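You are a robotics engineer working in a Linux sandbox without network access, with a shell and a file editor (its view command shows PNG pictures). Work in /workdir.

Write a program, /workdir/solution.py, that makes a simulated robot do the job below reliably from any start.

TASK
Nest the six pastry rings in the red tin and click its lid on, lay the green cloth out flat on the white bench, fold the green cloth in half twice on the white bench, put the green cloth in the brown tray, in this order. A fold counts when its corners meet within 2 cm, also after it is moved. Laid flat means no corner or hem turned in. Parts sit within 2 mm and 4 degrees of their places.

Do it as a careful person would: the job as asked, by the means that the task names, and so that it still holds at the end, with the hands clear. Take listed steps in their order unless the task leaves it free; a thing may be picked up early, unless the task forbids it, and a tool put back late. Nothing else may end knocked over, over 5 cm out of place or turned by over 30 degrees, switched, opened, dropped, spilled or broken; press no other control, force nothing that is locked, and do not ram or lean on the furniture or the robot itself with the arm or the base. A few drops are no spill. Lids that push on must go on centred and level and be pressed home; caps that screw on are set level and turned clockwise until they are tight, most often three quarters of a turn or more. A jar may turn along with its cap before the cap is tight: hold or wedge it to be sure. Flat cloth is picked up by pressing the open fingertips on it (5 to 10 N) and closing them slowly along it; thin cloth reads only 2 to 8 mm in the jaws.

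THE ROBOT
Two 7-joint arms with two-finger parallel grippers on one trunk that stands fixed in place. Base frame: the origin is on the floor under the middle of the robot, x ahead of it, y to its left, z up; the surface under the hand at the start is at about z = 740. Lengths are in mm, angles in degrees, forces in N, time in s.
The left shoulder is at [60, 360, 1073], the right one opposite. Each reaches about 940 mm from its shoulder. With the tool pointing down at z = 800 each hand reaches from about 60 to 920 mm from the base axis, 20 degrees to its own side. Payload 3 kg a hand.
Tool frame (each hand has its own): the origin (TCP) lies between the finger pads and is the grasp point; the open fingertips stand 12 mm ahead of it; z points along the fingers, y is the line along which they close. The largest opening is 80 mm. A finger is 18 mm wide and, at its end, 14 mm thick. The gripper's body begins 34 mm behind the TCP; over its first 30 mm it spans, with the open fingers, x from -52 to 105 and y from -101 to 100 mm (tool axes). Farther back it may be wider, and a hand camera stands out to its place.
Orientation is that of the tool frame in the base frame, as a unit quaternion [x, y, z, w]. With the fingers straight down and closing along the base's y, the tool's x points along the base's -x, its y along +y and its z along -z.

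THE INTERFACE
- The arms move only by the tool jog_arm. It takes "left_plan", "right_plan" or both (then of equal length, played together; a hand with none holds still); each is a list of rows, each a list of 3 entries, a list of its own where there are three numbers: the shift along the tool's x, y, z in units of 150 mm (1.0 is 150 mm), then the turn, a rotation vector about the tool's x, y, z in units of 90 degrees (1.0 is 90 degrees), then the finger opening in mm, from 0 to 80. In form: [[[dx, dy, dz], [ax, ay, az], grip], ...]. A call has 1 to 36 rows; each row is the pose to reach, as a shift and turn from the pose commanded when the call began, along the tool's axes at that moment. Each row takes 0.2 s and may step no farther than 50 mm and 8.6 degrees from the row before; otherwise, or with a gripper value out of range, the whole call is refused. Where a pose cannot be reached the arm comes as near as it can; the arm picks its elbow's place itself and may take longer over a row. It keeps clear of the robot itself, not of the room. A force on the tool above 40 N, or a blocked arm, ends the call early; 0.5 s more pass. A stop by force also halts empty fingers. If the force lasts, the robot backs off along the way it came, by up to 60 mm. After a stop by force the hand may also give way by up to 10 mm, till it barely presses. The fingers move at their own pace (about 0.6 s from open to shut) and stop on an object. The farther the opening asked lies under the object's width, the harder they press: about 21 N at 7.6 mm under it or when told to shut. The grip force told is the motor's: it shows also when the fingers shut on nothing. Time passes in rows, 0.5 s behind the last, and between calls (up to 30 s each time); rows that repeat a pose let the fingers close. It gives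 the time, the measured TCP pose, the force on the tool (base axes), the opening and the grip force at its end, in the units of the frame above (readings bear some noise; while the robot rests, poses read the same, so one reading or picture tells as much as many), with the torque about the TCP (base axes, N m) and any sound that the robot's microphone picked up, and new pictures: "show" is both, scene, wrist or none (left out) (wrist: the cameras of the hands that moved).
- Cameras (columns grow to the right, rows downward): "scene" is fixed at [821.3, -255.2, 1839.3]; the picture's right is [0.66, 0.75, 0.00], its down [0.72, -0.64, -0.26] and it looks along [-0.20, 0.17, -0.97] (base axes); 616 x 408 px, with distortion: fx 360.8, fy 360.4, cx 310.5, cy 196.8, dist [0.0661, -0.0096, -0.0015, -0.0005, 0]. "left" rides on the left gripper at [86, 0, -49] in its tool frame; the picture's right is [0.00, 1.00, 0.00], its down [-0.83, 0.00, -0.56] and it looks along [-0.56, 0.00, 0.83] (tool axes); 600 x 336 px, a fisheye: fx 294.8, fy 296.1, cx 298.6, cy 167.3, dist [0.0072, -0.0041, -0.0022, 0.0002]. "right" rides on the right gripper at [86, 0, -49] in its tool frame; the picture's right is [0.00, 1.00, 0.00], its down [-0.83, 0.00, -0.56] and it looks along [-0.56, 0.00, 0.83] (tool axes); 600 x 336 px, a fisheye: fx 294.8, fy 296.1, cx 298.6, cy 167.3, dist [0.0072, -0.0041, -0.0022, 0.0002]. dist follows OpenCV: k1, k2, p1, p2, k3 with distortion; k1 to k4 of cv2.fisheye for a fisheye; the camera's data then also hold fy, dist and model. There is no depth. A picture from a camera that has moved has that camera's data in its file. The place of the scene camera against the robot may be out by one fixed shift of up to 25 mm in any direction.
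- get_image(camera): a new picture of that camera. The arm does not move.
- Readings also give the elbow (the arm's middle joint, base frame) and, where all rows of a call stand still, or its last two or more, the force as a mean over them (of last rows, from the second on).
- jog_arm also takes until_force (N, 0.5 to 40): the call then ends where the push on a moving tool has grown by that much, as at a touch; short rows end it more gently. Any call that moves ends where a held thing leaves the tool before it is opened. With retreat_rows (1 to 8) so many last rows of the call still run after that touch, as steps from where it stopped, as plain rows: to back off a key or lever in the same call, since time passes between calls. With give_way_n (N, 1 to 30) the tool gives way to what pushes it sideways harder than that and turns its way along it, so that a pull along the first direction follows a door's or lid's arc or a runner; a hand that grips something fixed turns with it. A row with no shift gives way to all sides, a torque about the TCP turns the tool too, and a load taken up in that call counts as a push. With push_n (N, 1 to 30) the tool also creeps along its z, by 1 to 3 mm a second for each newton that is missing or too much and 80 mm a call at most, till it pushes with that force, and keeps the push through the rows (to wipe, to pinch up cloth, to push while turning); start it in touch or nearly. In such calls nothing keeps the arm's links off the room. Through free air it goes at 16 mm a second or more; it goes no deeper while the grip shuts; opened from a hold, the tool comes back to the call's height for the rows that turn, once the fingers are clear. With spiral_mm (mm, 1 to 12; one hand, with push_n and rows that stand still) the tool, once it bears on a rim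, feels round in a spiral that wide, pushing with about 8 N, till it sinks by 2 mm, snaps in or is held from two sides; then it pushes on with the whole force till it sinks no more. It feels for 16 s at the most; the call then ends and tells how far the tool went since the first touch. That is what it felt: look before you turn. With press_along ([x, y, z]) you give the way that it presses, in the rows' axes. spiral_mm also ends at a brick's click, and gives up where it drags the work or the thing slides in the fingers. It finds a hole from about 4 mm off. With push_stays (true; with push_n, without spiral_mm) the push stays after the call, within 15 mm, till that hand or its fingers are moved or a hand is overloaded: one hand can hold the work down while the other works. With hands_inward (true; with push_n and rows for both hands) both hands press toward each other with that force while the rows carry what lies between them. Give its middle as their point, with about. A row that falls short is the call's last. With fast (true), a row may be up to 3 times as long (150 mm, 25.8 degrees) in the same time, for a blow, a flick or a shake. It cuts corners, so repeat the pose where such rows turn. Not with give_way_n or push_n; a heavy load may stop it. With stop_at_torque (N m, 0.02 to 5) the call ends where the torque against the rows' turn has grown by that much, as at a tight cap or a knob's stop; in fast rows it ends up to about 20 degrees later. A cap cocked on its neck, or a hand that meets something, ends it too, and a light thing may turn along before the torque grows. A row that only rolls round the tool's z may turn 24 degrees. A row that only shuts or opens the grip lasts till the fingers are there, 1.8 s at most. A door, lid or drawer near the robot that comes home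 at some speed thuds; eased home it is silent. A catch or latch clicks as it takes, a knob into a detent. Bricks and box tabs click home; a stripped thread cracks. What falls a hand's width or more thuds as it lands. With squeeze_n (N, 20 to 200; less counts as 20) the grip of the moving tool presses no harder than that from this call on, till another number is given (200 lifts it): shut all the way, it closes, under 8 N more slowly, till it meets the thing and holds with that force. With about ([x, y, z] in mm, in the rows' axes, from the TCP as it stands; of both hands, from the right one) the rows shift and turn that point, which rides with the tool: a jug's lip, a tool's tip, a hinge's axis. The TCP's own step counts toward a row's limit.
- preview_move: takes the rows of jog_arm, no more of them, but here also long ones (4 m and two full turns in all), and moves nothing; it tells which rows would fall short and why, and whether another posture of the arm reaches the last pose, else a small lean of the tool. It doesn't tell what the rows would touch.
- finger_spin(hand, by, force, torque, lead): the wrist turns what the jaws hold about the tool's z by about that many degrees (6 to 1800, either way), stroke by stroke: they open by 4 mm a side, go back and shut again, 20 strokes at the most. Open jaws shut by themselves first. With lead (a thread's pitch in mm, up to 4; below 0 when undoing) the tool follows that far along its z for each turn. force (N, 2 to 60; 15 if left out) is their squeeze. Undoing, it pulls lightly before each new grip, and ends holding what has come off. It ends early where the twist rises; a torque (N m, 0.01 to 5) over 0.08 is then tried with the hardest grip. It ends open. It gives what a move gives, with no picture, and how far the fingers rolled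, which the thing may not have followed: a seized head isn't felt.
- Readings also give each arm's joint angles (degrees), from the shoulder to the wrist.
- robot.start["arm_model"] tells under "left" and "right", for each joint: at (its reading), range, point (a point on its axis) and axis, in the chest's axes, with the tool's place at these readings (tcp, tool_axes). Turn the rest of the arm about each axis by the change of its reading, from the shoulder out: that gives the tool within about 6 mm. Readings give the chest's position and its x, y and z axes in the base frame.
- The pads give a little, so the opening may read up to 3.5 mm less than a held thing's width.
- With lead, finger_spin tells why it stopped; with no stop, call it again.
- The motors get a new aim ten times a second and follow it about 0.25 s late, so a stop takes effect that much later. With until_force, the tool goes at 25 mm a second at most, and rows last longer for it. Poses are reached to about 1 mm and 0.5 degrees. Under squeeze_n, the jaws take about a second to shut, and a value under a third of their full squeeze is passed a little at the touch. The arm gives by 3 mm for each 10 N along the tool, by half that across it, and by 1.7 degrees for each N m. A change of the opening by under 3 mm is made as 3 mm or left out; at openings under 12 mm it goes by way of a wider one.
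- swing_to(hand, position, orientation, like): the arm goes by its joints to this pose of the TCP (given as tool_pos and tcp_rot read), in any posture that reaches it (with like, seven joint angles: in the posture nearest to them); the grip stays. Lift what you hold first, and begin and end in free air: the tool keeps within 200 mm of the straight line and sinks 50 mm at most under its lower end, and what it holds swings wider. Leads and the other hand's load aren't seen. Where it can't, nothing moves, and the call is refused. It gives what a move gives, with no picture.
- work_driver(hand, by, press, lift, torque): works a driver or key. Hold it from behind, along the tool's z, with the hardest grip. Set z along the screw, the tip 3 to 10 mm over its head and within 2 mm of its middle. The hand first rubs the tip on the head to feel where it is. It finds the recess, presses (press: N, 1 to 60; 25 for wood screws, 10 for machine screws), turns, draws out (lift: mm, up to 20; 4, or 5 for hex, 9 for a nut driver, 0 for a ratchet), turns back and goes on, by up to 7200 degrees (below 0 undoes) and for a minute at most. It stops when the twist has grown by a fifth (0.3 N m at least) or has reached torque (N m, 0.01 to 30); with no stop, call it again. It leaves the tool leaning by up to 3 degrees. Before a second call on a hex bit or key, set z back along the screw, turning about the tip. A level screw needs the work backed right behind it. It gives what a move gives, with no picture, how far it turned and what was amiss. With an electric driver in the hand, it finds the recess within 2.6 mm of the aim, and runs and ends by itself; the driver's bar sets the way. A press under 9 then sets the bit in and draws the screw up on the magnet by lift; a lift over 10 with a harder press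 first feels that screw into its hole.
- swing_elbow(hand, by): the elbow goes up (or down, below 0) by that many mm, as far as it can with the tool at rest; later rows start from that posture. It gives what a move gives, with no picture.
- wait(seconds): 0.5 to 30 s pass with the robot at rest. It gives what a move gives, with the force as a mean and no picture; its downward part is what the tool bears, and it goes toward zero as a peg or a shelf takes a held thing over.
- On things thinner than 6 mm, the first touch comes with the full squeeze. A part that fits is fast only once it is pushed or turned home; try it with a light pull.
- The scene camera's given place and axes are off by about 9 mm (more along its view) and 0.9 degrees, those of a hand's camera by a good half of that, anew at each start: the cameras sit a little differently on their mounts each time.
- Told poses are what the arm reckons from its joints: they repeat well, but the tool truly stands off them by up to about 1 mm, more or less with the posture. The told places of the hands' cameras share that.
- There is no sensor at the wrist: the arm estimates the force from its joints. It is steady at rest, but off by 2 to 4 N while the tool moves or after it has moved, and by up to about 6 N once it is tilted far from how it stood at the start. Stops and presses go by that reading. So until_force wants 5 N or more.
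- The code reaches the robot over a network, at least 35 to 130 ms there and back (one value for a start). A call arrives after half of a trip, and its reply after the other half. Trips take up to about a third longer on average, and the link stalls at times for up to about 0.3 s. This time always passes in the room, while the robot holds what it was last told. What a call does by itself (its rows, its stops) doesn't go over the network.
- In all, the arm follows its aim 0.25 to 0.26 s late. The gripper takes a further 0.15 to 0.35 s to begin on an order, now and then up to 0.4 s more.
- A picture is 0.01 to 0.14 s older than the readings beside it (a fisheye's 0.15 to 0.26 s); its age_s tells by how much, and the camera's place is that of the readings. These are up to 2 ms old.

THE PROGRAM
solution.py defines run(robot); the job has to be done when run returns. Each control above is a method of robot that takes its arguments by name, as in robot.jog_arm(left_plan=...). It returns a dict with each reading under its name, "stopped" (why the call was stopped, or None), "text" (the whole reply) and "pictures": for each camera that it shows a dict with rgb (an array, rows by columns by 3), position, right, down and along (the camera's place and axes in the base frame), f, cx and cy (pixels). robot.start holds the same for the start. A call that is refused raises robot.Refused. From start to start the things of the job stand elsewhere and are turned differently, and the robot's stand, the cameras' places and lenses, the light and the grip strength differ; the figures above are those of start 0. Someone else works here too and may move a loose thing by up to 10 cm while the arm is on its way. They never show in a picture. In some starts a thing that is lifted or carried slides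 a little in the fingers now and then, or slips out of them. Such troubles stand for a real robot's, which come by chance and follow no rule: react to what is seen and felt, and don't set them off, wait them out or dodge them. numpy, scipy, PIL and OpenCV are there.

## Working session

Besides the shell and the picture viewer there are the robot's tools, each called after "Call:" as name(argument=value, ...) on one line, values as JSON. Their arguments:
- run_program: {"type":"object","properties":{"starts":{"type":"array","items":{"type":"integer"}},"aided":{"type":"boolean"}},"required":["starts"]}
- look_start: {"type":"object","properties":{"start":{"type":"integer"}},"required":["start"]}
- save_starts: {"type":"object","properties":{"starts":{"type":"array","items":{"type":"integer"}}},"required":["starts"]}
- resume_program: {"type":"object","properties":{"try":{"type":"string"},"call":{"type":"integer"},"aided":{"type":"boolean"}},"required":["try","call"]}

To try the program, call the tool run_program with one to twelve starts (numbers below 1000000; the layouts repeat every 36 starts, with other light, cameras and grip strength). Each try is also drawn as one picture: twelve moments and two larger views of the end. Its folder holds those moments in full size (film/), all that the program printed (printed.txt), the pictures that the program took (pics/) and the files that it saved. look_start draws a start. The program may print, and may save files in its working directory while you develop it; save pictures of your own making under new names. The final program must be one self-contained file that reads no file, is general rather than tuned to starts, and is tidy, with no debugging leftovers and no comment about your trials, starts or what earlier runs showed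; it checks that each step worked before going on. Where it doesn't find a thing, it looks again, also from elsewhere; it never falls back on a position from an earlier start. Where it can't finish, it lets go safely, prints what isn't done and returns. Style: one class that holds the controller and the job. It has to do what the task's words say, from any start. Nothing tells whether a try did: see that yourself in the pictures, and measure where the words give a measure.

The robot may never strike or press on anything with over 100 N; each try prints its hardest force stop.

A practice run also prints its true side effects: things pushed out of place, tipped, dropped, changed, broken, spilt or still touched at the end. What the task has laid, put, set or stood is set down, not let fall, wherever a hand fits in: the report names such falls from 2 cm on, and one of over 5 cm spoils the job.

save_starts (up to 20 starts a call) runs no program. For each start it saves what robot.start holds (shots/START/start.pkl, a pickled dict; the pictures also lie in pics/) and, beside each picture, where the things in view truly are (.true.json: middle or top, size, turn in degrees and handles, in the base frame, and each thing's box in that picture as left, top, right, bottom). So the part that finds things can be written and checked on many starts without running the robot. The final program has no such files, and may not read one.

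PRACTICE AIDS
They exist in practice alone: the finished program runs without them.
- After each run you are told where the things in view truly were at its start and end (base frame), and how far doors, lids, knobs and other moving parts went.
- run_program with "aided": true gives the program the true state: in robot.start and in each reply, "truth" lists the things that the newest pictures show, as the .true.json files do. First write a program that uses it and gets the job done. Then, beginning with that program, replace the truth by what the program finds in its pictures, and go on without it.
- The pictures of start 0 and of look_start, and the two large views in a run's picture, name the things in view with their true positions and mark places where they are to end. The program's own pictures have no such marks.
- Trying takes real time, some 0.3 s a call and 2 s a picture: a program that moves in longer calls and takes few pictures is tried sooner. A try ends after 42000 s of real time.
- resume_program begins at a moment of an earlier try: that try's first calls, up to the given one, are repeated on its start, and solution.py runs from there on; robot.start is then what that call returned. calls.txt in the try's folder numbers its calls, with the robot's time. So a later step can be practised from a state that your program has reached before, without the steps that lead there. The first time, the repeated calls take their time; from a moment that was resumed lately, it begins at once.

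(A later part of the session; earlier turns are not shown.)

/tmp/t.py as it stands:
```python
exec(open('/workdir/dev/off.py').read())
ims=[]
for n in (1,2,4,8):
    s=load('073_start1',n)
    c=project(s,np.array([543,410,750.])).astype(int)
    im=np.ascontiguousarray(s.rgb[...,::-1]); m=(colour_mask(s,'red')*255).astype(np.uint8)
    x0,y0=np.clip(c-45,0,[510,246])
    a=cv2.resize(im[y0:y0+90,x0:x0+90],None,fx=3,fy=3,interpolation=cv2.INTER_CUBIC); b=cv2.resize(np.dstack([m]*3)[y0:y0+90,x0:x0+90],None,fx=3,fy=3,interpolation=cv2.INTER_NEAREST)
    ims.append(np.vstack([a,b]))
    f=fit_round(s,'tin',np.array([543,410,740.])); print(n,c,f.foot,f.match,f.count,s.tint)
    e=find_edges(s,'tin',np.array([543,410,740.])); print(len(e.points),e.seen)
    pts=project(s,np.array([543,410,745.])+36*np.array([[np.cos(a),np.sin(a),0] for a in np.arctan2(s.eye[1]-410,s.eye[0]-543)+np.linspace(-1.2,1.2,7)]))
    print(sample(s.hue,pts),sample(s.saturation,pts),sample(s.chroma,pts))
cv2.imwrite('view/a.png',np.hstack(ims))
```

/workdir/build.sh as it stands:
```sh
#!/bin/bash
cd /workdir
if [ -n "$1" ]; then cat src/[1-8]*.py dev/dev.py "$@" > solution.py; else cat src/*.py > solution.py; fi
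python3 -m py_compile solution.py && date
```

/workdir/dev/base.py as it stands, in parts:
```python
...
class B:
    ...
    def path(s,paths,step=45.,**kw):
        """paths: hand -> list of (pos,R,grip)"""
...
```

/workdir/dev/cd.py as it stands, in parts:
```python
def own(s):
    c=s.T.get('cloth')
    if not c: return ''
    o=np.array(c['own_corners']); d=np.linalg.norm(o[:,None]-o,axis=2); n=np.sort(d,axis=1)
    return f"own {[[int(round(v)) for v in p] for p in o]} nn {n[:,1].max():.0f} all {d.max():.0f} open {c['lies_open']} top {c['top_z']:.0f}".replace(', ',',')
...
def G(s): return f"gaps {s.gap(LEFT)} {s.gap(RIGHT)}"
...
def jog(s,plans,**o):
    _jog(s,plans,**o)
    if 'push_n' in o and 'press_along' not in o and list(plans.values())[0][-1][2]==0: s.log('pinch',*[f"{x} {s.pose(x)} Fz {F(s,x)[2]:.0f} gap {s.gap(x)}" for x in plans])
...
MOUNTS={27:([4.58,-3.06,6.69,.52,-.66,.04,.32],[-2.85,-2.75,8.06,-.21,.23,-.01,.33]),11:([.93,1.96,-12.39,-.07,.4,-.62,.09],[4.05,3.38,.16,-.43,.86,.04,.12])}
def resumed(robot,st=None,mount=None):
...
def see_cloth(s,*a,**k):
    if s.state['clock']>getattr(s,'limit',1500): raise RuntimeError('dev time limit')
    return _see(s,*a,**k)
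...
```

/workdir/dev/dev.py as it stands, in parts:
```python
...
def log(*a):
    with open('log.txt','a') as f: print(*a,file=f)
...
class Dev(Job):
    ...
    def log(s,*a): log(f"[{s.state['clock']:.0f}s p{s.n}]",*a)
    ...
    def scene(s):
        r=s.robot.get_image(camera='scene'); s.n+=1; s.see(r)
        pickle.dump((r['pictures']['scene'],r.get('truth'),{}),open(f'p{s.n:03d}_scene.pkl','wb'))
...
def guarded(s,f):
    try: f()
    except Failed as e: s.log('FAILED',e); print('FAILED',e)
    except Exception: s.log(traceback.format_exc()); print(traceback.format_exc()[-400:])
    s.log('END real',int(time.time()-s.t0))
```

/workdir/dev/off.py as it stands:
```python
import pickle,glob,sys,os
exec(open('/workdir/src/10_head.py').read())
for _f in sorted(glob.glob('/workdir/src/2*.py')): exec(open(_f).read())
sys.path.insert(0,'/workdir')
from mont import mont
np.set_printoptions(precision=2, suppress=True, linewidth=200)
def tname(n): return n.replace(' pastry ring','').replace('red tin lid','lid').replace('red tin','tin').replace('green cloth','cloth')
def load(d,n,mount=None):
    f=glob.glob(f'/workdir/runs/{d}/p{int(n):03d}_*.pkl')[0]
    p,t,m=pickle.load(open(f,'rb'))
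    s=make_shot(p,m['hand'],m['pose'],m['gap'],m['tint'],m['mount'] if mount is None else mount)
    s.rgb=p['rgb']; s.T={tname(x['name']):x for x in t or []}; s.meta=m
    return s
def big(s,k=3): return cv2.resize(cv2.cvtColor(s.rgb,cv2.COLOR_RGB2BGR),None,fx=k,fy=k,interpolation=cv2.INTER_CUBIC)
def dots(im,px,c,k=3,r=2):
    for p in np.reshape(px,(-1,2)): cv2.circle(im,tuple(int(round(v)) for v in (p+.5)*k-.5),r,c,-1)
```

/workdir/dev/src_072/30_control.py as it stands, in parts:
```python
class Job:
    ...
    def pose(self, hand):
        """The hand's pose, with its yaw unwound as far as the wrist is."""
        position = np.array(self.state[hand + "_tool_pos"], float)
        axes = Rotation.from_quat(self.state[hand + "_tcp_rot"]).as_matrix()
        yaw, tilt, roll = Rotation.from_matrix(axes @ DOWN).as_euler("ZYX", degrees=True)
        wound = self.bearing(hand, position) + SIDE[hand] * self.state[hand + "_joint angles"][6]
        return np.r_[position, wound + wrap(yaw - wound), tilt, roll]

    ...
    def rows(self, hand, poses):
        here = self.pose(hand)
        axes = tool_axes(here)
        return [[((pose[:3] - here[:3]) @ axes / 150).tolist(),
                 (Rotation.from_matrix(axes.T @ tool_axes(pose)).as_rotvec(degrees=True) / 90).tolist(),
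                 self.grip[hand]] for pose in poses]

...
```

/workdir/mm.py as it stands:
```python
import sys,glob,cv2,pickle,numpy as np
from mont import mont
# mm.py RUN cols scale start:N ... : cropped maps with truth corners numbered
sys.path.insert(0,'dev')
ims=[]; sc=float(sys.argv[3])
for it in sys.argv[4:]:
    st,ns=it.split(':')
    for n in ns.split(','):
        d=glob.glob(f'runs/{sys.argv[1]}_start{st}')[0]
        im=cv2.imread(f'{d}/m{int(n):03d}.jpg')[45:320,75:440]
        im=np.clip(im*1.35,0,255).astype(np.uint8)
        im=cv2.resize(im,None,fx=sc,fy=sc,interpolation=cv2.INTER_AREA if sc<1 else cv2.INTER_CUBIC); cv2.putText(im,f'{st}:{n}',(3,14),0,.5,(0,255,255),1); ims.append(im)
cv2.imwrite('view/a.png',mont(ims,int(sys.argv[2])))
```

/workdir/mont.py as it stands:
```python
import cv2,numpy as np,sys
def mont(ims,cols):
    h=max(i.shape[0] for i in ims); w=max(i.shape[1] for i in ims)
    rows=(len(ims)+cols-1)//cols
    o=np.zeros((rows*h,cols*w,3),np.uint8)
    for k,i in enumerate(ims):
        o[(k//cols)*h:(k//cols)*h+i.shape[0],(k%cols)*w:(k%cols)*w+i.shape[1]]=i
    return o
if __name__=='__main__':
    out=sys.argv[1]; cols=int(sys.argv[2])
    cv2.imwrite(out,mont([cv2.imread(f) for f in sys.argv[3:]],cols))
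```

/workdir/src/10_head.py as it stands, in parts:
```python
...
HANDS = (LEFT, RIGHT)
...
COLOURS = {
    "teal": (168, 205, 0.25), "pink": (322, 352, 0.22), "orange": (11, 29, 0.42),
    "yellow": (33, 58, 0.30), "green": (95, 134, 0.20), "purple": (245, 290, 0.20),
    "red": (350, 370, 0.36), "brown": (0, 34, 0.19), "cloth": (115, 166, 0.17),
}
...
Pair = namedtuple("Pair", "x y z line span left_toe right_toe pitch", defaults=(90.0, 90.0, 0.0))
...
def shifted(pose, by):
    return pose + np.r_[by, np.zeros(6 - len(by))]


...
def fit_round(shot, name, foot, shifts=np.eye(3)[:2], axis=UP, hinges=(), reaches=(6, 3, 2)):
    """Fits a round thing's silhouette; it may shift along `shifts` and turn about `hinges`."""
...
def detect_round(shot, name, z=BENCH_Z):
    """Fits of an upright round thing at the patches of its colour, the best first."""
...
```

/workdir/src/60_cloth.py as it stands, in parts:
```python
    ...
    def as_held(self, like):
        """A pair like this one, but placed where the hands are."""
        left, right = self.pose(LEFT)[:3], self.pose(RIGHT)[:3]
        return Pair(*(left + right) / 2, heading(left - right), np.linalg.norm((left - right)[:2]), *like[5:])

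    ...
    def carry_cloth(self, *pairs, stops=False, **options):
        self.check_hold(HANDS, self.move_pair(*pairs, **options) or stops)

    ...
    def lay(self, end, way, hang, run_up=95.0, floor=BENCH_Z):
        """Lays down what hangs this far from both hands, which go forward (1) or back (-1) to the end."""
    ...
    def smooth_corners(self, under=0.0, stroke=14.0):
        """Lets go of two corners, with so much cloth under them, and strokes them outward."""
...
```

View /workdir/view/a.png

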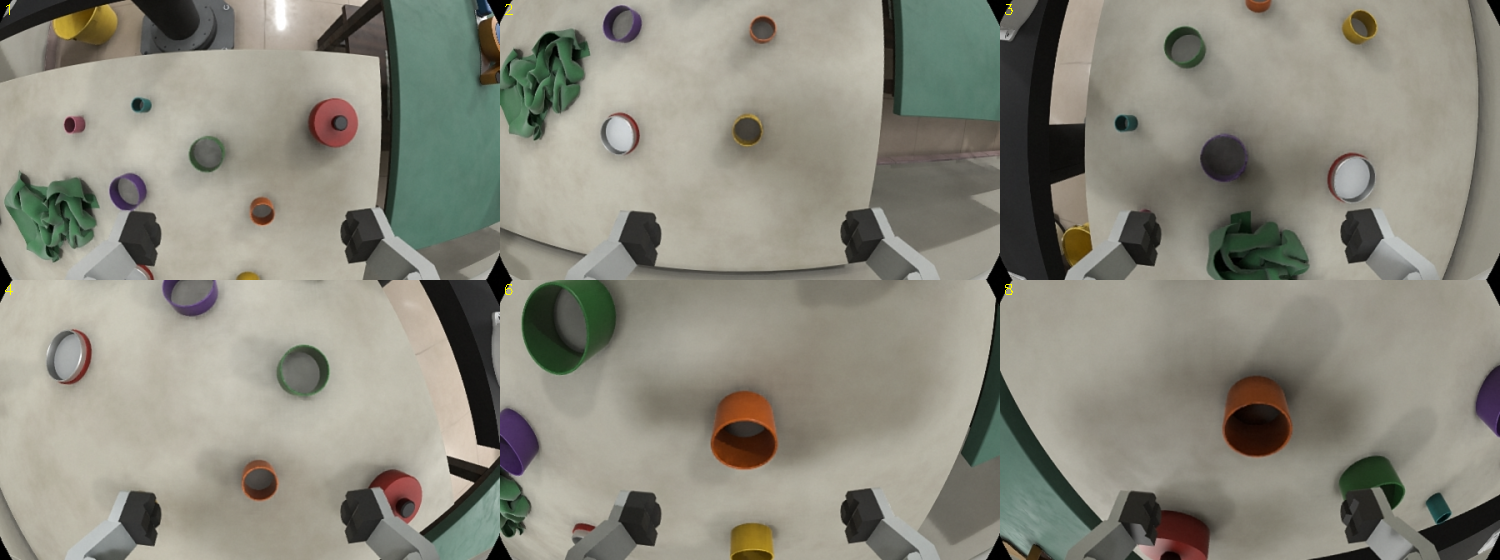

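```bash
cd /workdir && sed -i 's/,s.tint)/,s.meta["tint"])/' /tmp/t.py && python3 /tmp/t.py
```

```text
1 [393 239] [548.77 413.97 740.  ] 0.5 17 [1.06 1.04 0.9 ]
13 34
[33.97 41.97 54.19 49.07 33.39 18.65 11.8 ] [0.05 0.06 0.04 0.04 0.05 0.09 0.25] [ 4.78  5.67  3.94  4.57  4.42  7.85 15.68]
2 [399  28] [543.75 412.46 740.  ] 0.45454545454545453 15 [1.06 1.04 0.9 ]
16 33
[ 11.64 356.1    5.44  12.56  11.48   6.     3.46] [0.05 0.05 0.11 0.17 0.29 0.32 0.22] [ 6.24  5.25  9.6  12.6  18.43 21.44 17.23]
4 [283 154] [543. 410. 740.] 0.0 0 [1.06 1.04 0.9 ]
0 0
[268.76 175.1   25.84  33.81  33.75  46.38  44.  ] [0.05 0.14 0.06 0.04 0.03 0.03 0.04] [ 5.16 11.04  6.48  4.6   4.35  3.9   4.85]
8 [278 354] [543. 410. 740.] 0.0 0 [1.06 1.04 0.9 ]
0 20
[  0.    17.81  36.66  48.85 139.    30.67   0.  ] [0.   0.03 0.03 0.02 0.02 0.02 0.  ] [0.   3.47 3.96 2.66 2.11 2.65 0.  ]
```

View /workdir/view/a.png

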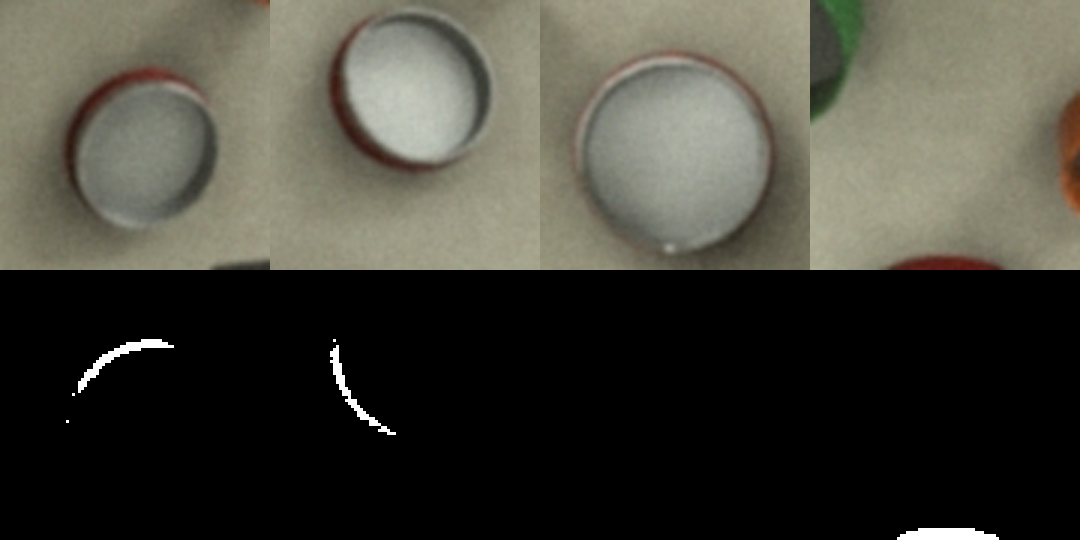

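```bash
cd /workdir && cat > /tmp/t.py <<'E'
exec(open('/workdir/dev/off.py').read())
from multiprocessing import Pool
def work(a):
    d,red=a
    COLOURS['red']=red; out=[]
    for n in (1,2,3,4):
        try: s=load(d,n)
        except Exception: continue
        if 'tin' not in s.T or s.meta['mount'].any(): continue
        t=np.array(s.T['tin']['centre'][:2]); l=np.array(s.T['lid']['centre'][:2]) if 'lid' in s.T else t+999
        fs=detect_round(s,'tin')
        good=[f.match for f in fs if np.linalg.norm(f.foot[:2]-t)<25]
        bad=[round(f.match,2) for f in fs if np.linalg.norm(f.foot[:2]-t)>25 and np.linalg.norm(f.foot[:2]-l)>45]
        out.append(f"{max(good,default=0):.2f}{bad or ''}")
    return ' '.join(out[:2])
ds=[os.path.basename(d) for d in sorted(glob.glob('/workdir/runs/*')) if glob.glob(d+'/p002_left.pkl') and os.path.basename(d)[:3] in('008','009','010','011','012','073')]
print(len(ds),os.cpu_count())
reds=[(350,370,.36),(348,373,.27),(346,374,.21)]
with Pool(4) as p: R=[p.map(work,[(d,r) for d in ds]) for r in reds]
for i,d in enumerate(ds): print(d,' | '.join(r[i] for r in R))
E
python3 /tmp/t.py; sed -n 140,429p src/40_rings.py
```

```text
29 2
008_start1 0.00 0.57 | 0.61 0.68 | 0.76 0.82
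008_start13 0.47 0.00 | 0.75 0.00 | 0.88 0.63
008_start14 0.53 0.00 | 0.74 0.46 | 0.82 0.50
008_start29 0.74 0.00 | 0.80 0.00 | 0.89 0.00
008_start6 0.00 0.00 | 0.00 0.48 | 0.00 0.73
008_start9 0.00 0.67 | 0.00 0.81 | 0.00 0.81
009_start0 0.00 0.00 | 0.00 0.45 | 0.00 0.67
009_start1 0.00 0.54 | 0.61 0.68 | 0.76 0.79
009_start13 0.45 0.00 | 0.81 0.48 | 0.90 0.94
009_start14 0.53 0.46 | 0.74 0.54 | 0.82 0.62
009_start18 0.00 0.79 | 0.00 0.85 | 0.00 0.94
009_start21 0.00 0.89 | 0.00 1.00 | 0.00 1.00
009_start25 0.00 0.00 | 0.00 0.00 | 0.00 0.00
009_start26 0.00 0.66 | 0.00 0.89 | 0.00 0.00
009_start29 0.71 0.00 | 0.86 0.00 | 0.97 0.00
009_start34 0.00 0.63 | 0.00 0.74 | 0.00 0.83
009_start6 0.00 0.00 | 0.00 0.48 | 0.00 0.61
009_start9 0.00 0.70 | 0.00 0.93 | 0.00 0.93
010_start0 0.00 0.00 | 0.00 0.52 | 0.00 0.71
010_start14 0.62 0.46 | 0.79 0.54 | 0.88 0.58
010_start21 0.00 0.93 | 0.00 0.96 | 0.00 1.00
010_start6 0.00 0.00 | 0.00 0.52 | 0.00 0.61
010_start9 0.00 0.83 | 0.00 0.97 | 0.00 1.00
073_start1 0.50 0.45 | 0.59 0.73 | 0.71 0.79
073_start10 0.54 0.66 | 0.62 0.77 | 0.62 0.94
073_start13 0.72 0.00 | 0.78 0.00 | 0.91 0.59
073_start15 0.00 0.74 | 0.00 0.91 | 0.00 0.97
073_start3 0.50 0.00 | 0.76 0.00 | 0.82 0.00
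073_start34 0.00 0.74 | 0.00 0.83 | 0.00 0.94
            if room > 2:
                cost = abs(twist) / 30 + tilt / 3 + max(0, 16 - room) + max(0, 25 - slack) / 3
                options.append((cost, pose))
        return min(options, key=lambda option: option[0])

    def close_view(self, hand, grasp):
        """The close view of a grasp's place that is easier to reach."""
        return min(close_views(grasp),
                   key=lambda pose: abs(np.linalg.norm(pose[:2] - self.shoulder[hand][:2]) - 550))

    def seat(self, name):
        return self.places["tin"] + UP * (LID_SEAT if name == "lid" else TIN_FLOOR)

    def plan_transfer(self, name):
        """The hand and grasp for a thing, and where it goes: onto the tin or, failing that, nearer."""
        for target, hands in ((self.seat(name), [self.tin_hand()]), (self.free_spot(name), HANDS)):
            plans = []
            for hand in hands:
                for tilt in TILTS:
                    pick, place = (self.best_grasp(hand, name, foot, tilt) for foot in (self.places[name], target))
                    plans.append(SimpleNamespace(cost=pick[0] + place[0], hand=hand, pick=pick[1],
                                                 place=place[1], final=target[2] > BENCH_Z))
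            plan = min(plans, key=lambda plan: plan.cost)
            if np.isfinite(plan.cost):
                return plan
        raise Failed(f"no hand can grasp the {label(name)}")

    def tin_hand(self):
        """The left hand if it can work at the tin, else the right."""
        able = any(self.best_grasp(LEFT, "lid", self.seat("lid"), tilt)[1] is not None for tilt in TILTS)
        return LEFT if able else RIGHT

    def free_spot(self, name):
        """A place in easy reach of both hands that is as far from the things as can be."""
        things = np.vstack([self.obstacles((name,))[:, :2], self.pile])
        middle = np.mean([foot[:2] for foot in self.places.values()], axis=0)
        spots = [middle + [dx, dy] for dx in range(-100, 101, 20) for dy in range(-160, 121, 20)]

        def merit(xy):
            reaches = [np.linalg.norm(xy - self.shoulder[hand][:2]) for hand in HANDS]
            return (min(np.linalg.norm(things - xy, axis=1).min(), 120) - abs(reaches[0] - 540) / 5
                    - max(0, reaches[1] - 760) / 3)

        return np.r_[max(spots, key=merit), BENCH_Z]

    # ------------------------------------------------------------ moving the rings and the lid

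    def pick_up(self, name):
        """Takes a ring or the lid; gives the plan for it."""
        for _ in range(5):
            plan = self.plan_transfer(name)
            hand, pick = plan.hand, plan.pick
            self.park(OTHER[hand])
            self.grip[hand] = min(width(name) + 12, 80.0)
            shot = self.look_from(hand, self.close_view(hand, pick), z=840)
            off = self.locate(shot, name)
            if off is None:
                self.find_again(name)
            elif not self.notice_moves(shot, name) and off < 8:
                break
        else:
            raise Failed(f"the {label(name)} is not where it was seen")
        pick[:2] = self.places[name][:2]
        self.go(hand, shifted(pick, 45 * UP), shifted(pick, 22 * UP), speed=150)
        self.grasp(hand, name, pick, self.places[name])
        return plan

    def grasp(self, hand, name, pose, foot):
        """Goes down to a pose and grips the thing whose foot is there."""
        if not self.go(hand, shifted(pose, -self.off_centre[hand] * tool_axes(pose)[:, 1]), until_force=8):
            raise Failed(f"the fingers met something on the way to the {label(name)}")
        self.fingers([hand], 0)
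        if abs(self.gap(hand) - width(name) + 0.5) > 3.5:
            raise Failed(f"the grasp of the {label(name)} missed")
        pose = self.pose(hand)
        self.load[hand] = name
        self.hold = (foot - pose[:3]) @ tool_axes(pose)
        self.hold[1] = self.off_centre[hand]

    def carry(self, hand, goal):
        """Carries the held thing to a pose, no higher than the things on the way call for."""
        name, start = self.load[hand], self.pose(hand)
        route = self.route(hand, start, goal, goal[2])
        track = np.array([a[:2] + (b[:2] - a[:2]) * t for a, b in zip(route, route[1:])
                          for t in np.linspace(0, 1, 25)])
        things = np.vstack([self.obstacles((name,)),
                            np.c_[self.pile, np.tile([0, BENCH_Z + 70], (len(self.pile), 1))]])
        distance = np.linalg.norm(track[:, None] - things[:, :2], axis=2).min(axis=0) - things[:, 2]
        top = things[distance < ROUND[name][1] + 15, 3].max(initial=BENCH_Z + 34)
        z = top + 9 + hold_height(name)
        if start[2] < z - 3:
            self.go(hand, raised(start, z), speed=120, dwell=1)
        if not self.state["stopped"]:
            self.travel(hand, goal, z, speed=170, dwell=3)
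        if abs(self.gap(hand) - width(name) + 0.5) > 4 or self.state["stopped"]:
            raise Failed(f"the {label(name)} slipped")

    def held(self, shot, name):
        """The fit of the thing in the fingers."""
        axes = tool_axes(shot.pose)
        foot = shot.pose[:3] + axes @ self.hold
        fit = fit_round(shot, name, foot, reaches=(8, 4, 2))
        if fit.match > 0.75 and np.linalg.norm(fit.foot - foot) < 3:
            aside = (fit.foot - foot) @ axes[:, 1]
            self.off_centre[shot.hand] = self.hold[1] + 0.7 * aside
            fit.foot += (foot + aside * axes[:, 1] - fit.foot) / 2
            return fit
        return max((fit_round(shot, name, foot - UP * sunk, np.eye(3), hinges=[axes[:, 1]], reaches=(14, 6, 2))
                    for sunk in (0, 6)), key=lambda fit: fit.match)

    def aim(self, hand, place):
        """Brings the held thing over the tin; gives the pose at which it would sit in its seat."""
        name = self.load[hand]
        for _ in range(5):
            place[:2] = self.places["tin"][:2]
            self.carry(hand, self.close_view(hand, place))
            shot = self.shoot(hand)
            fit = self.held(shot, name)
            if fit.match < 0.55 or fit.axis[2] < np.cos(np.radians(4.5)):
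                raise Failed(f"the {label(name)} has shifted in the fingers")
            hide_round(shot, name, fit.foot, fit.axis)
            off = self.locate(shot, "tin")
            if off is None:
                raise Failed("the tin is not where it was seen")
            if off < 4:
                return np.r_[self.seat(name) + shot.pose[:3] - fit.foot, shot.pose[3:]]
        raise Failed(f"the {label(name)} could not be brought over the tin")

    def release(self, hand):
        self.fingers([hand], self.gap(hand) + 11)
        self.load[hand] = None
        self.go(hand, shifted(self.pose(hand), 40 * UP), speed=150)

    def set_down(self, hand, pose):
        """Sets the held thing on the bench."""
        name = self.load[hand]
        self.carry(hand, shifted(pose, 45 * UP))
        self.go(hand, shifted(pose, -6 * UP), until_force=6)
        self.places[name] = np.r_[pose[:2], BENCH_Z]
        self.release(hand)

    def lower_into_seat(self, hand, seated):
        """Lowers the held thing from clear above the rings; tells whether it went all the way."""
        lid = self.load[hand] == "lid"
        above = shifted(seated, (30 if lid else 36) * UP)
        self.go(hand, raised(above, max(above[2], self.pose(hand)[2] - 5)), speed=150)
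        self.settle(hand, above)
        if self.go(hand, shifted(seated, (14 if lid else 5) * UP), until_force=6):
            self.settle(hand, shifted(seated, (14 if lid else 5) * UP))
            self.go(hand, shifted(seated, -4 * UP), until_force=6)
        return self.pose(hand)[2] < seated[2] + (7 if lid else 3.5)

    def bring_to_tin(self, name):
        """Picks a thing up and lowers it into its seat; gives the hand, which still holds it."""
        plan = self.pick_up(name)
        if not plan.final:
            self.set_down(plan.hand, plan.place)
            plan = self.pick_up(name)
        if not (plan.final and self.lower_into_seat(plan.hand, self.aim(plan.hand, plan.place))):
            raise Failed(f"the {label(name)} did not go into its seat")
        return plan.hand

    def offset_in_tin(self, name):
        """How far a ring stands from the middle of the tin, or None if it is not seen there."""
        shots, offsets = self.look_at_tin(), []
        for shot in shots:
            tin = fit_round(shot, "tin", self.places["tin"]).foot + TIN_FLOOR * UP
            fit = max((fit_round(shot, name, tin, reaches=reaches)
                       for reaches in ((3, 2), (8, 3, 2), (30, 8, 3, 2))), key=lambda fit: fit.match)
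            if fit.match < 0.45:
                return None
            offsets.append(fit.foot - tin)
        offset, bias = cross_bearings(shots, offsets, self.places["tin"])
        return offset if abs(bias) < 4 else None

    def centre_ring(self, name):
        """Checks that the outermost ring stands in the middle of the tin, and shifts it if not."""
        for _ in range(4):
            offset = self.offset_in_tin(name)
            if offset is None or np.linalg.norm(offset) < 0.9:
                return
            hand, foot = self.tin_hand(), self.seat(name) + offset
            grasp = min((self.best_grasp(hand, name, foot, tilt) for tilt in TILTS), key=lambda option: option[0])[1]
            self.grip[hand] = min(width(name) + 12, 80.0)
            self.travel(hand, shifted(grasp, 22 * UP), z=0)
            self.grasp(hand, name, grasp, foot)
            pose = self.pose(hand)
            grasp = shifted(pose, (self.seat(name) - pose[:3] - tool_axes(pose) @ self.hold) * [1, 1, 0])
            self.settle(hand, shifted(grasp, 2.5 * UP))
            self.go(hand, shifted(grasp, -3 * UP), until_force=6)
            self.release(hand)

    def nest_ring(self, name):
        if name not in self.nested:
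            self.release(self.bring_to_tin(name))
            self.nested.append(name)
        self.centre_ring(name)

    def close_tin(self, name):
        self.snapped = False
        hand = self.bring_to_tin(name)
        for force in (20, 27, 30, 30):
            if not self.snapped:
                self.fingers([hand], *[0] * 8, push_n=force, press_along=(-UP @ tool_axes(self.pose(hand))).tolist())
        if not self.snapped:
            raise Failed("the lid did not click")
        self.release(hand)
        self.nested.append(name)

    # ------------------------------------------------------------ mishaps with the rings and the lid

    def put_aside(self, hand):
        """Frees a hand: what it holds is set down on a free spot."""
        name = self.load[hand]
        if name is not None and name not in self.nested and self.gap(hand) > width(name) - 5:
            pose = self.pose(hand)
            spot = self.free_spot(name)
            yaw = pose[3] + self.bearing(hand, spot) - self.bearing(hand, pose)
            try:
                self.set_down(hand, pose_at(spot, BENCH_Z + hold_height(name), yaw, *pose[4:]))
            except Failed:
                pass
        if self.load[hand] is not None:
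            if name not in self.nested:
                self.places[name] = np.r_[self.pose(hand)[:2], BENCH_Z]
            self.release(hand)

    def find_again(self, name):
        """Finds a thing that was dropped or moved; stands it up if it has fallen on its side."""
        hand = self.tin_hand()
        self.park(OTHER[hand])
        for height, yaw in ((260, 0), (200, -80), (360, 60)):
            xy = self.places[name][:2]
            shot = self.look_from(hand, self.view_pose(hand, xy, height, self.bearing(hand, xy) + SIDE[hand] * yaw))
            self.notice_moves(shot, name)
            fits = [fit for fit in detect_round(shot, name) if fit.match > 0.65 and (
                name != "tin" or "lid" in self.nested or np.linalg.norm(fit.foot - self.places["lid"]) > 45)]
            lying = detect_lying(shot, name) if name in RINGS else None
            if lying is not None and not (fits and fits[0].match > lying.match):
                return self.stand_up(hand, name, lying)
            if fits:
                self.places[name] = fits[0].foot
                return None
        return self.survey([name])

    def stand_up(self, hand, name, fit):
        """Takes a ring that lies on its side and tips it onto its end."""
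        radius, middle = ROUND[name][1], fit.foot + 15 * fit.axis
        yaw = self.bearing(hand, middle) + wrap(heading(fit.axis) - self.bearing(hand, middle), 180)
        self.grip[hand] = min(width(name) + 16, 80.0)
        shot = self.look_from(hand, pose_at(middle, middle[2] + 75, yaw))
        fit = detect_lying(shot, name)
        if fit is None:
            raise Failed(f"the {label(name)} has rolled away")
        middle = fit.foot + 15 * fit.axis
        self.places[name] = np.r_[middle[:2], BENCH_Z]
        pick = pose_at(middle, max(middle[2], BENCH_Z + 16), yaw + wrap(heading(fit.axis) - yaw, 180), -12)
        self.go(hand, shifted(pick, 60 * UP), shifted(pick, (radius + 16) * UP), speed=150)
        self.grasp(hand, name, pick, middle)
        spot = self.free_spot(name)
        place = pose_at(spot, BENCH_Z + 18 + radius / 2, self.bearing(hand, spot), 47)
        self.carry(hand, shifted(place, 50 * UP))
        self.go(hand, shifted(place, -8 * UP), until_force=6)
        self.places[name] = spot
        self.release(hand)

    def take_stock(self, name):
        """After a mishap with a thing: sees to the rings in the tin, and finds the thing."""
        if name in RINGS and name not in self.nested and self.offset_in_tin(name) is not None:
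            self.nested.append(name)
        if name not in self.nested:
            if self.nested:
                self.centre_ring(self.nested[-1])
            self.find_again(name)

    def fill_tin(self):
        self.calibrate(self.survey(list(ROUND)))
        self.look_at_tin()
        for name in (*RINGS, "lid"):
            for attempt in range(6):
                try:
                    if attempt:
                        self.take_stock(name)
                    (self.close_tin if name == "lid" else self.nest_ring)(name)
                    break
                except Failed:
                    for hand in HANDS:
                        self.put_aside(hand)
                    if attempt == 5:
                        raise
```

```bash
cd /workdir && cat > /tmp/t.py <<'E'
exec(open('/workdir/dev/off.py').read())
reds=[(350,370,.36),(349,372,.26)]
D=[];M=[]
for d in ('073_start10','073_start13','073_start15','073_start3','073_start34','009_start1'):
  for n in range(10,42):
    r=[]
    for red in reds:
        COLOURS['red']=red
        try: s=load(d,n)
        except Exception: break
        if 'tin' not in s.T or not s.meta['mount'].any(): break
        t=np.r_[s.T['tin']['centre'][:2],740.]
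        if np.linalg.norm(t-s.eye)>200: break
        f=fit_round(s,'tin',t); r.append((*(f.foot-t)[:2],f.match))
    if len(r)==2 and r[0][2]>.55: D.append(r)
D=np.array(D); print(len(D)); print('rms',np.sqrt((D[:,:,:2]**2).sum(2).mean(0)),'match',D[:,:,2].mean(0),D[:,:,2].min(0),'diff',np.abs(D[:,0,:2]-D[:,1,:2]).max())
E
python3 /tmp/t.py
```

```text
114
rms [1.12 1.03] match [0.93 0.96] [0.67 0.62] diff 0.4467740895279917
```

```bash
cd /workdir && sed -i 's/"red": (350, 370, 0.36)/"red": (349, 372, 0.26)/' src/10_head.py && python3 mm.py 073 5 1.0 10:49,55,78,82,86 15:60,65,71,75,79 34:54,60,66,69,72 3:55,60,63 13:56,65
```

```text
(no output)
```

View /workdir/view/a.png

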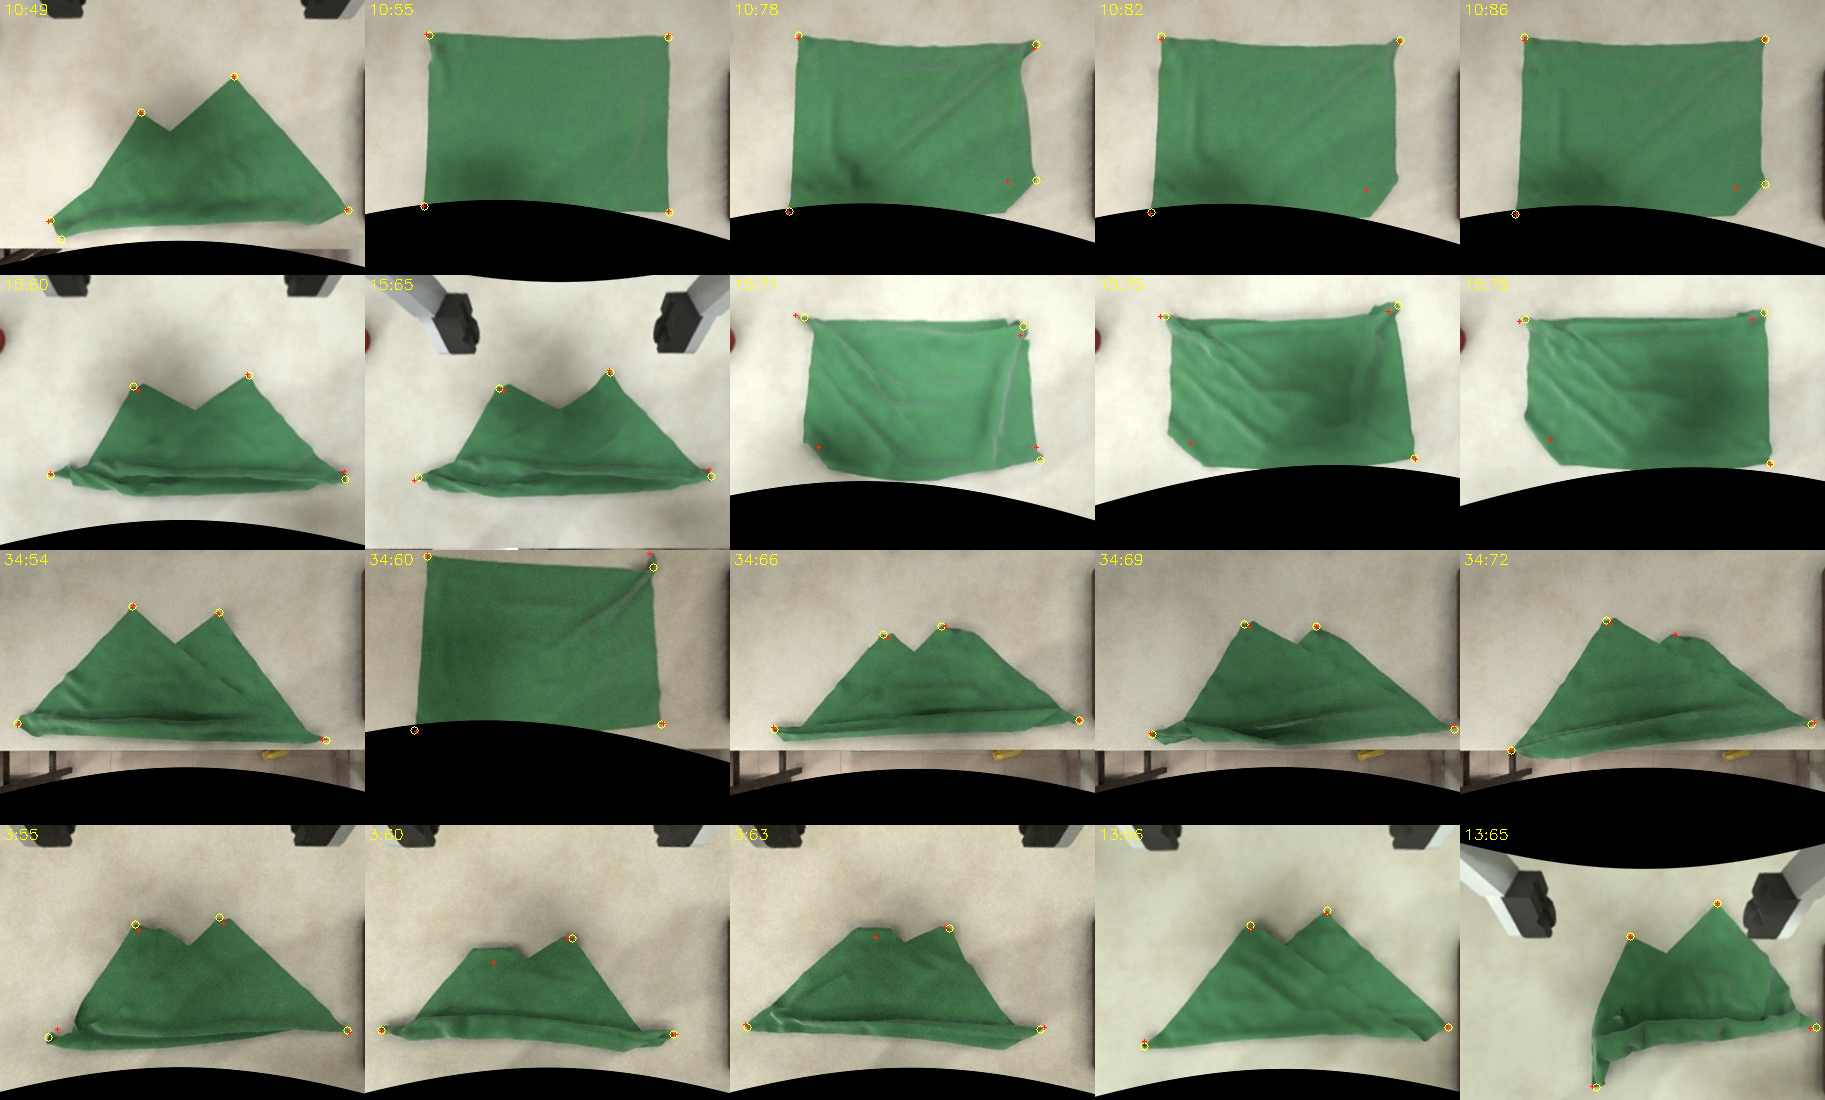

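```bash
cd /workdir && ls runs/073_start10 | head -8 && grep -h "END real" runs/07*/log.txt runs/010*/log.txt runs/009*/log.txt; ls -l --time-style=+%H:%M:%S runs/073_start10/p0{01,20,40,46,55,67,86}_*.pkl | awk '{print $6,$7}'; grep -v "cloth_outline\|^   " runs/073_start10/log.txt | sed -n 1,45p | cut -c1-190
```

```text
calls.txt
film
film.png
log.txt
m045.jpg
m046.jpg
m047.jpg
m048.jpg
[835s p31] END real 214
[830s p59] END real 391
[831s p8] END real 80
[31s p9] END real 31
[1566s p125] END real 5220
[1521s p109] END real 5837
[1526s p101] END real 6564
[1536s p106] END real 5885
[1542s p93] END real 6493
[301s p46] END real 324
[284s p42] END real 311
[326s p42] END real 365
[302s p50] END real 330
[333s p47] END real 358
[331s p59] END real 455
[272s p59] END real 361
[282s p40] END real 383
[281s p79] END real 330
[288s p42] END real 418
[300s p34] END real 408
[284s p44] END real 401
[239s p35] END real 330
[255s p37] END real 353
[283s p38] END real 375
[233s p37] END real 326
[273s p48] END real 346
22:47:13 runs/073_start10/p001_left.pkl
22:48:59 runs/073_start10/p020_left.pkl
22:51:39 runs/073_start10/p040_left.pkl
22:52:52 runs/073_start10/p046_right.pkl
23:07:59 runs/073_start10/p055_right.pkl
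23:16:51 runs/073_start10/p067_right.pkl
23:27:23 runs/073_start10/p086_right.pkl
[258s p42]   ! heard: snap
[261s p42] MOUNT [[-2.2, -0.43, -7.26, 0.24, -0.1, -0.14, 0.26], [3.31, -0.51, 7.36, 0.13, 0.21, -0.07, 0.35]]
[265s p43] find_tray mid [ 569.4 -461. ] ax -0 L [318. 317.] B [247.9 246.8] rough 5 blunt 9 true [570.0, -460.0, 755.0]
[279s p44] slide_tin [729.8 468.2 740. ]
[279s p44] make_room work [600  20] near 373 left 548
[289s p46] choose_edge none
[300s p46] pinch right [ 586.9 -211.7  754.2  -10.7   -0.3    0. ] Fz 7 gap 4.2
[300s p46] take_anywhere 
[310s p46] trail right 602 gap 4.1
[327s p47] pinch left [ 510.1  -16.5  754.3 -114.7    0.1   -0.1] Fz 9 gap 2.4
[342s p47] trail left 602 gap 2.4
[359s p48] pinch right [692.5  20.5 754.   88.3  -0.2   0.1] Fz 8 gap 1.9
[366s p48] stretch 599 gaps 2.4 1.9 F [-1.2 -4.1  0. ] [0.6 5.3 1.7]
[374s p48] lay gaps 2.2 1.9 [450.  314.  762.  -89.8   0.    0. ] [ 450.5 -271.6  761.6   90.2   -0.2   -0.2]
[380s p48] lay_by_diagonal right 
[403s p51] choose_edge [419.4 288.9] [706.1 -78.9] way 1.0 flaw 13 over 56
[427s p53] pinch left [414.9 254.9 754.1 -99.7   0.2   0.5] Fz 7 gap 2.6 right [672.4 -75.5 754.2 176.3  -0.1   0.1] Fz 8 gap 2.4
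[433s p53] stretch 435 gaps 2.7 2.4 F [-0.2 -3.5  1.3] [-1.5  3.7  2.7]
[441s p53] lay gaps 2.7 2.4 [ 750.7  237.   762.1 -135.1    0.2    0.1] [ 750.6 -192.7  762.3  135.2    0.3    0. ]
[446s p53] lay_by_edge 
[457s p55] choose_edge [447.8 271.6] [ 435.1 -219.6] way -1.0 flaw 10 over 8
[474s p57] pinch left [470.4 244.8 754.3 -49.3  -0.3   0.2] Fz 4 gap 2.4 right [ 459.4 -192.9  754.1   47.3   -0.    -0.3] Fz 8 gap 2.4
[480s p57] stretch 436 gaps 2.4 2.4 F [ 0.1 -3.8 -0.2] [-0.1  3.1  2.5]
[488s p57] lay gaps 2.4 2.2 [450.  235.8 761.8 -45.3  -0.3  -0. ] [ 449.8 -196.6  760.7   45.     0.2   -0.2]
[508s p57] lay_by_edge 
[514s p58] spread 
[514s p59] MARK flat own [[415,261,748],[767,264,741],[767,-229,742],[417,-229,746]] nn 352 all 605 open 0.98 top 750
[535s p61] pinch left [ 744.7  240.1  754.3 -133.8   -0.3    0. ] Fz 9 gap 2.0 right [441.9 235.9 754.  -44.5   0.3   0. ] Fz 7 gap 2.4
[535s p62]   at [ 744.7  240.1  754.3 -133.8   -0.3    0. ] [441.9 235.9 754.  -44.5   0.3   0. ] gaps 2.0 2.4 own [[437,259,755],[761,264,754],[771,-214,742],[417,-217,746]] nn 354 all 591 
[537s p63]   carry [593.5 223.  812.    0.8 297.8] gaps 2.0 2.4 own [[435,251,814],[758,250,807],[771,-214,742],[417,-216,746]] nn 354 all 581 open 0.91 top 814
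[542s p64]   carry [ 507.   270.7 1233.    45.   297.8] gaps 2.0 2.4 own [[379,181,1232],[608,403,1233],[604,377,755],[360,148,772]] nn 335 all 582 open 0.09 top 1233
[548s p65]   carry [747.4  30.3 973.   45.  297.8] gaps 2.0 2.4 own [[623,-60,973],[849,164,968],[623,352,746],[395,85,741]] nn 351 all 514 open 0.66 top 973
[548s p66] fold_first FAILED a corner of the cloth is not where it should be
[548s p66] MARK failed a corner of the cloth is not where it should be
[553s p66] put_down 
[574s p69] choose_edge [668.6 311.5] [467.5 -75. ] way -1.0 flaw 27 over 154
[593s p71] pinch left [ 659.6  277.9  754.3 -106.3    0.1   -0.1] Fz 6 gap 2.4 right [501.8 -76.1 755.8  -2.3  -0.3   0.2] Fz 7 gap 3.2
[600s p71] stretch 490 gaps 2.4 3.1 F [-0.2 -1.4 -0.3] [0.3 1.6 2.5]
[608s p71] lay gaps 2.4 3.1 [449.4 264.7 760.8 -45.4  -0.1  -0.1] [ 448.7 -221.2  763.2   44.7    0.1   -0.1]
[614s p71] lay_by_edge 
[630s p74] choose_edge [711.2 111.3] [ 417.9 -245.9] way 1.0 flaw 22 over 46
[650s p76] pinch left [ 678.9  105.3  754.2 -171.9    0.3    0.3] Fz 9 gap 2.4 right [ 437.8 -217.6  754.    54.4   -0.1   -0.1] Fz 10 gap 2.6
[657s p76] stretch 418 gaps 2.4 2.6 F [ 0.4 -3.4 -1.5] [0.8 3.1 3.3]
[664s p76] lay gaps 2.4 2.6 [ 750.9  223.5  762.  -135.3   -0.3    0.1] [ 750.  -187.9  760.6  135.     0.2    0.3]
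[670s p76] lay_by_edge 
```

```bash
cd /workdir && grep -n "^\[6[89].s\|^\[7[0-4].s" runs/073_start10/log.txt | cut -c1-170; head -3 runs/073_start10/calls.txt; awk '$0 ~ /7[01][0-9]\.[0-9]/' runs/073_start10/calls.txt | cut -c1-140 | head -20; grep MOUNT runs/073_start*/log.txt
```

```text
89:[680s p77] cloth_outline area 160 (498,-222 a128 b3) (773,-222 a32 b22) (773,252 a101 b2) (436,272 a88 b2)
92:[682s p78] cloth_outline area 160 (499,-223 a126 b2) (772,-223 a31 b22) (789,252 a80 b4) (436,272 a88 b2)
95:[682s p78] choose_edge [789.  252.4] [ 771.7 -222.7] way 1.0 flaw 48 over 5
96:[701s p80] pinch left [ 763.7  230.1  754.4 -141.7    0.1    0.1] Fz 8 gap 2.4 right [ 756.1 -190.9  753.8  118.7    0.1   -0.3] Fz 9 gap 2.6
97:[706s p80] stretch 421 gaps 2.4 2.6 F [-1.5 -3.6 -1. ] [0.4 3.4 3.1]
98:[714s p80] lay gaps 2.4 2.6 [ 750.1  226.3  761.7 -135.2    0.     0. ] [ 750.5 -187.7  762.1  134.9   -0.    -0.1]
99:[735s p80] lay_by_edge 
100:[745s p81] cloth_outline area 165 (423,-161 a130 b2) (779,-221 a48 b6) (780,257 a89 b4) (435,278 a86 b3)
103:[746s p82] cloth_outline area 165 (780,-221 a46 b6) (787,257 a77 b5) (435,278 a87 b3)
106:[746s p82] choose_edge [787.1 257.4] [ 779.5 -220.6] way 1.0 flaw 33 over 1
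1 2.8 s jog_arm
2 4.7 s jog_arm
3 4.8 s get_image
377 700.9 s jog_arm
378 702.2 s jog_arm
379 705.0 s jog_arm
380 706.5 s jog_arm
381 708.9 s jog_arm
382 714.5 s jog_arm
383 715.7 s jog_arm
runs/073_start10/log.txt:[261s p42] MOUNT [[-2.2, -0.43, -7.26, 0.24, -0.1, -0.14, 0.26], [3.31, -0.51, 7.36, 0.13, 0.21, -0.07, 0.35]]
runs/073_start13/log.txt:[270s p41] MOUNT [[1.19, -2.47, -0.42, -0.13, -0.29, 0.6, 0.2], [2.55, 0.24, 4.52, -0.18, -0.29, 0.4, 0.32]]
runs/073_start15/log.txt:[293s p46] MOUNT [[-1.81, 1.43, 3.59, 0.37, -0.64, -0.35, 0.17], [0.98, -4.2, -3.69, 0.41, 0.09, 0.02, 0.0]]
runs/073_start3/log.txt:[303s p49] MOUNT [[-2.5, 1.83, 1.27, 0.29, -0.6, -0.03, 0.12], [-1.12, 0.38, 8.58, -0.29, -0.42, -0.42, 0.13]]
runs/073_start34/log.txt:[314s p47] MOUNT [[0.34, -3.8, 0.72, 0.03, -0.54, -0.0, 0.21], [0.15, 2.16, 2.65, -0.54, -0.05, 0.19, 0.32]]
```

```bash
cd /workdir && cat >> dev/cd.py <<'E'
MOUNTS[10]=[[-2.2, -0.43, -7.26, 0.24, -0.1, -0.14, 0.26], [3.31, -0.51, 7.36, 0.13, 0.21, -0.07, 0.35]]
def shake(s,hands,offsets):
    s.jog({h:s.rows(h,[shifted(s.pose(h),np.array(o,float)) for o in offsets]) for h in hands},fast=True)
E
cat > dev/s1.py <<'E'
def exp(s):
    P=s.as_held(Pair(0,0,0,90,0,135,135)); P=P._replace(x=600,z=1200,span=P.span-6)
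    s.carry_cloth(P,dwell=6); s.scene(); s.log('hang',own(s))
    Z=(0,0,0)
    tests={'h.4 small':[(35,0,0),(-35,0,0)]*4+[Z],
           'v.4':[(0,0,70),(0,0,-70)]*4+[Z],
           'h.4':[(70,0,0),(-70,0,0)]*4+[Z],
           'h.8':[(90,0,0),Z,(-90,0,0),Z]*2}
    for k,o in tests.items():
        t=time.time(); shake(s,HANDS,o); s.scene(); s.log(k,G(s),own(s),'real',int(time.time()-t))
        s.carry_cloth(P,dwell=12); s.scene(); s.log('   rest',G(s),own(s))
    end=P._replace(x=750,z=0)
    s.lay(end,1,308); s.smooth_corners(); s.see_cloth()
def run(robot):
    s=resumed(robot,10); guarded(s,lambda:exp(s))
E
./build.sh dev/cd.py dev/s1.py
```

```text
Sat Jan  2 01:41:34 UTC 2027
```

Call:
resume_program(try="073_start10", call=380, aided=true)

```text
start 10: the program ran to its end; ended at 769 s after 30 calls; force stops 0; side effects: none; picture: runs/074_start10/film.png
truly, at the start (base frame, mm): red tin middle [551.0, 470.0, 750.0], turned -122.0 degrees; purple pastry ring middle [628.0, 270.0, 755.0], turned -3.0 degrees; green pastry ring middle [460.0, 323.0, 755.0], turned -12.0 degrees; yellow pastry ring middle [695.0, 429.0, 755.0], turned -149.0 degrees; orange pastry ring middle [437.0, 407.0, 755.0], turned 13.0 degrees; pink pastry ring middle [432.0, 206.0, 755.0], turned -92.0 degrees; teal pastry ring middle [380.0, 103.0, 755.0], turned -109.0 degrees; red tin lid middle [745.0, 139.0, 764.0], turned 72.0 degrees; green cloth middle [676.0, -127.0, 759.0], its own corners [[654.0, 5.0, 741.0], [734.0, -82.0, 741.0], [723.0, -146.0, 759.0], [554.0, -208.0, 743.0]], 24% lying open; white bench top [710.0, -60.0, 740.0], turned -90.0 degrees; shift tray top [570.0, -460.0, 744.0], turned -90.0 degrees
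truly, at the end (base frame, mm): red tin middle [730.0, 468.0, 750.0], turned -122.0 degrees; purple pastry ring middle [730.0, 468.0, 759.0], turned 19.0 degrees; green pastry ring middle [729.0, 469.0, 759.0], turned 7.0 degrees; yellow pastry ring middle [730.0, 469.0, 759.0], turned -142.0 degrees; orange pastry ring middle [730.0, 468.0, 759.0], turned 18.0 degrees; pink pastry ring middle [729.0, 468.0, 759.0], turned -58.0 degrees; teal pastry ring middle [730.0, 468.0, 759.0], turned -58.0 degrees; red tin lid middle [730.0, 468.0, 774.0], turned 102.0 degrees; green cloth middle [601.0, 25.0, 742.0], its own corners [[772.0, -220.0, 749.0], [478.0, -167.0, 741.0], [437.0, 277.0, 741.0], [781.0, 254.0, 751.0]], 94% lying open; white bench top [710.0, -60.0, 740.0], turned -90.0 degrees; shift tray top [570.0, -460.0, 744.0], turned -90.0 degrees
```

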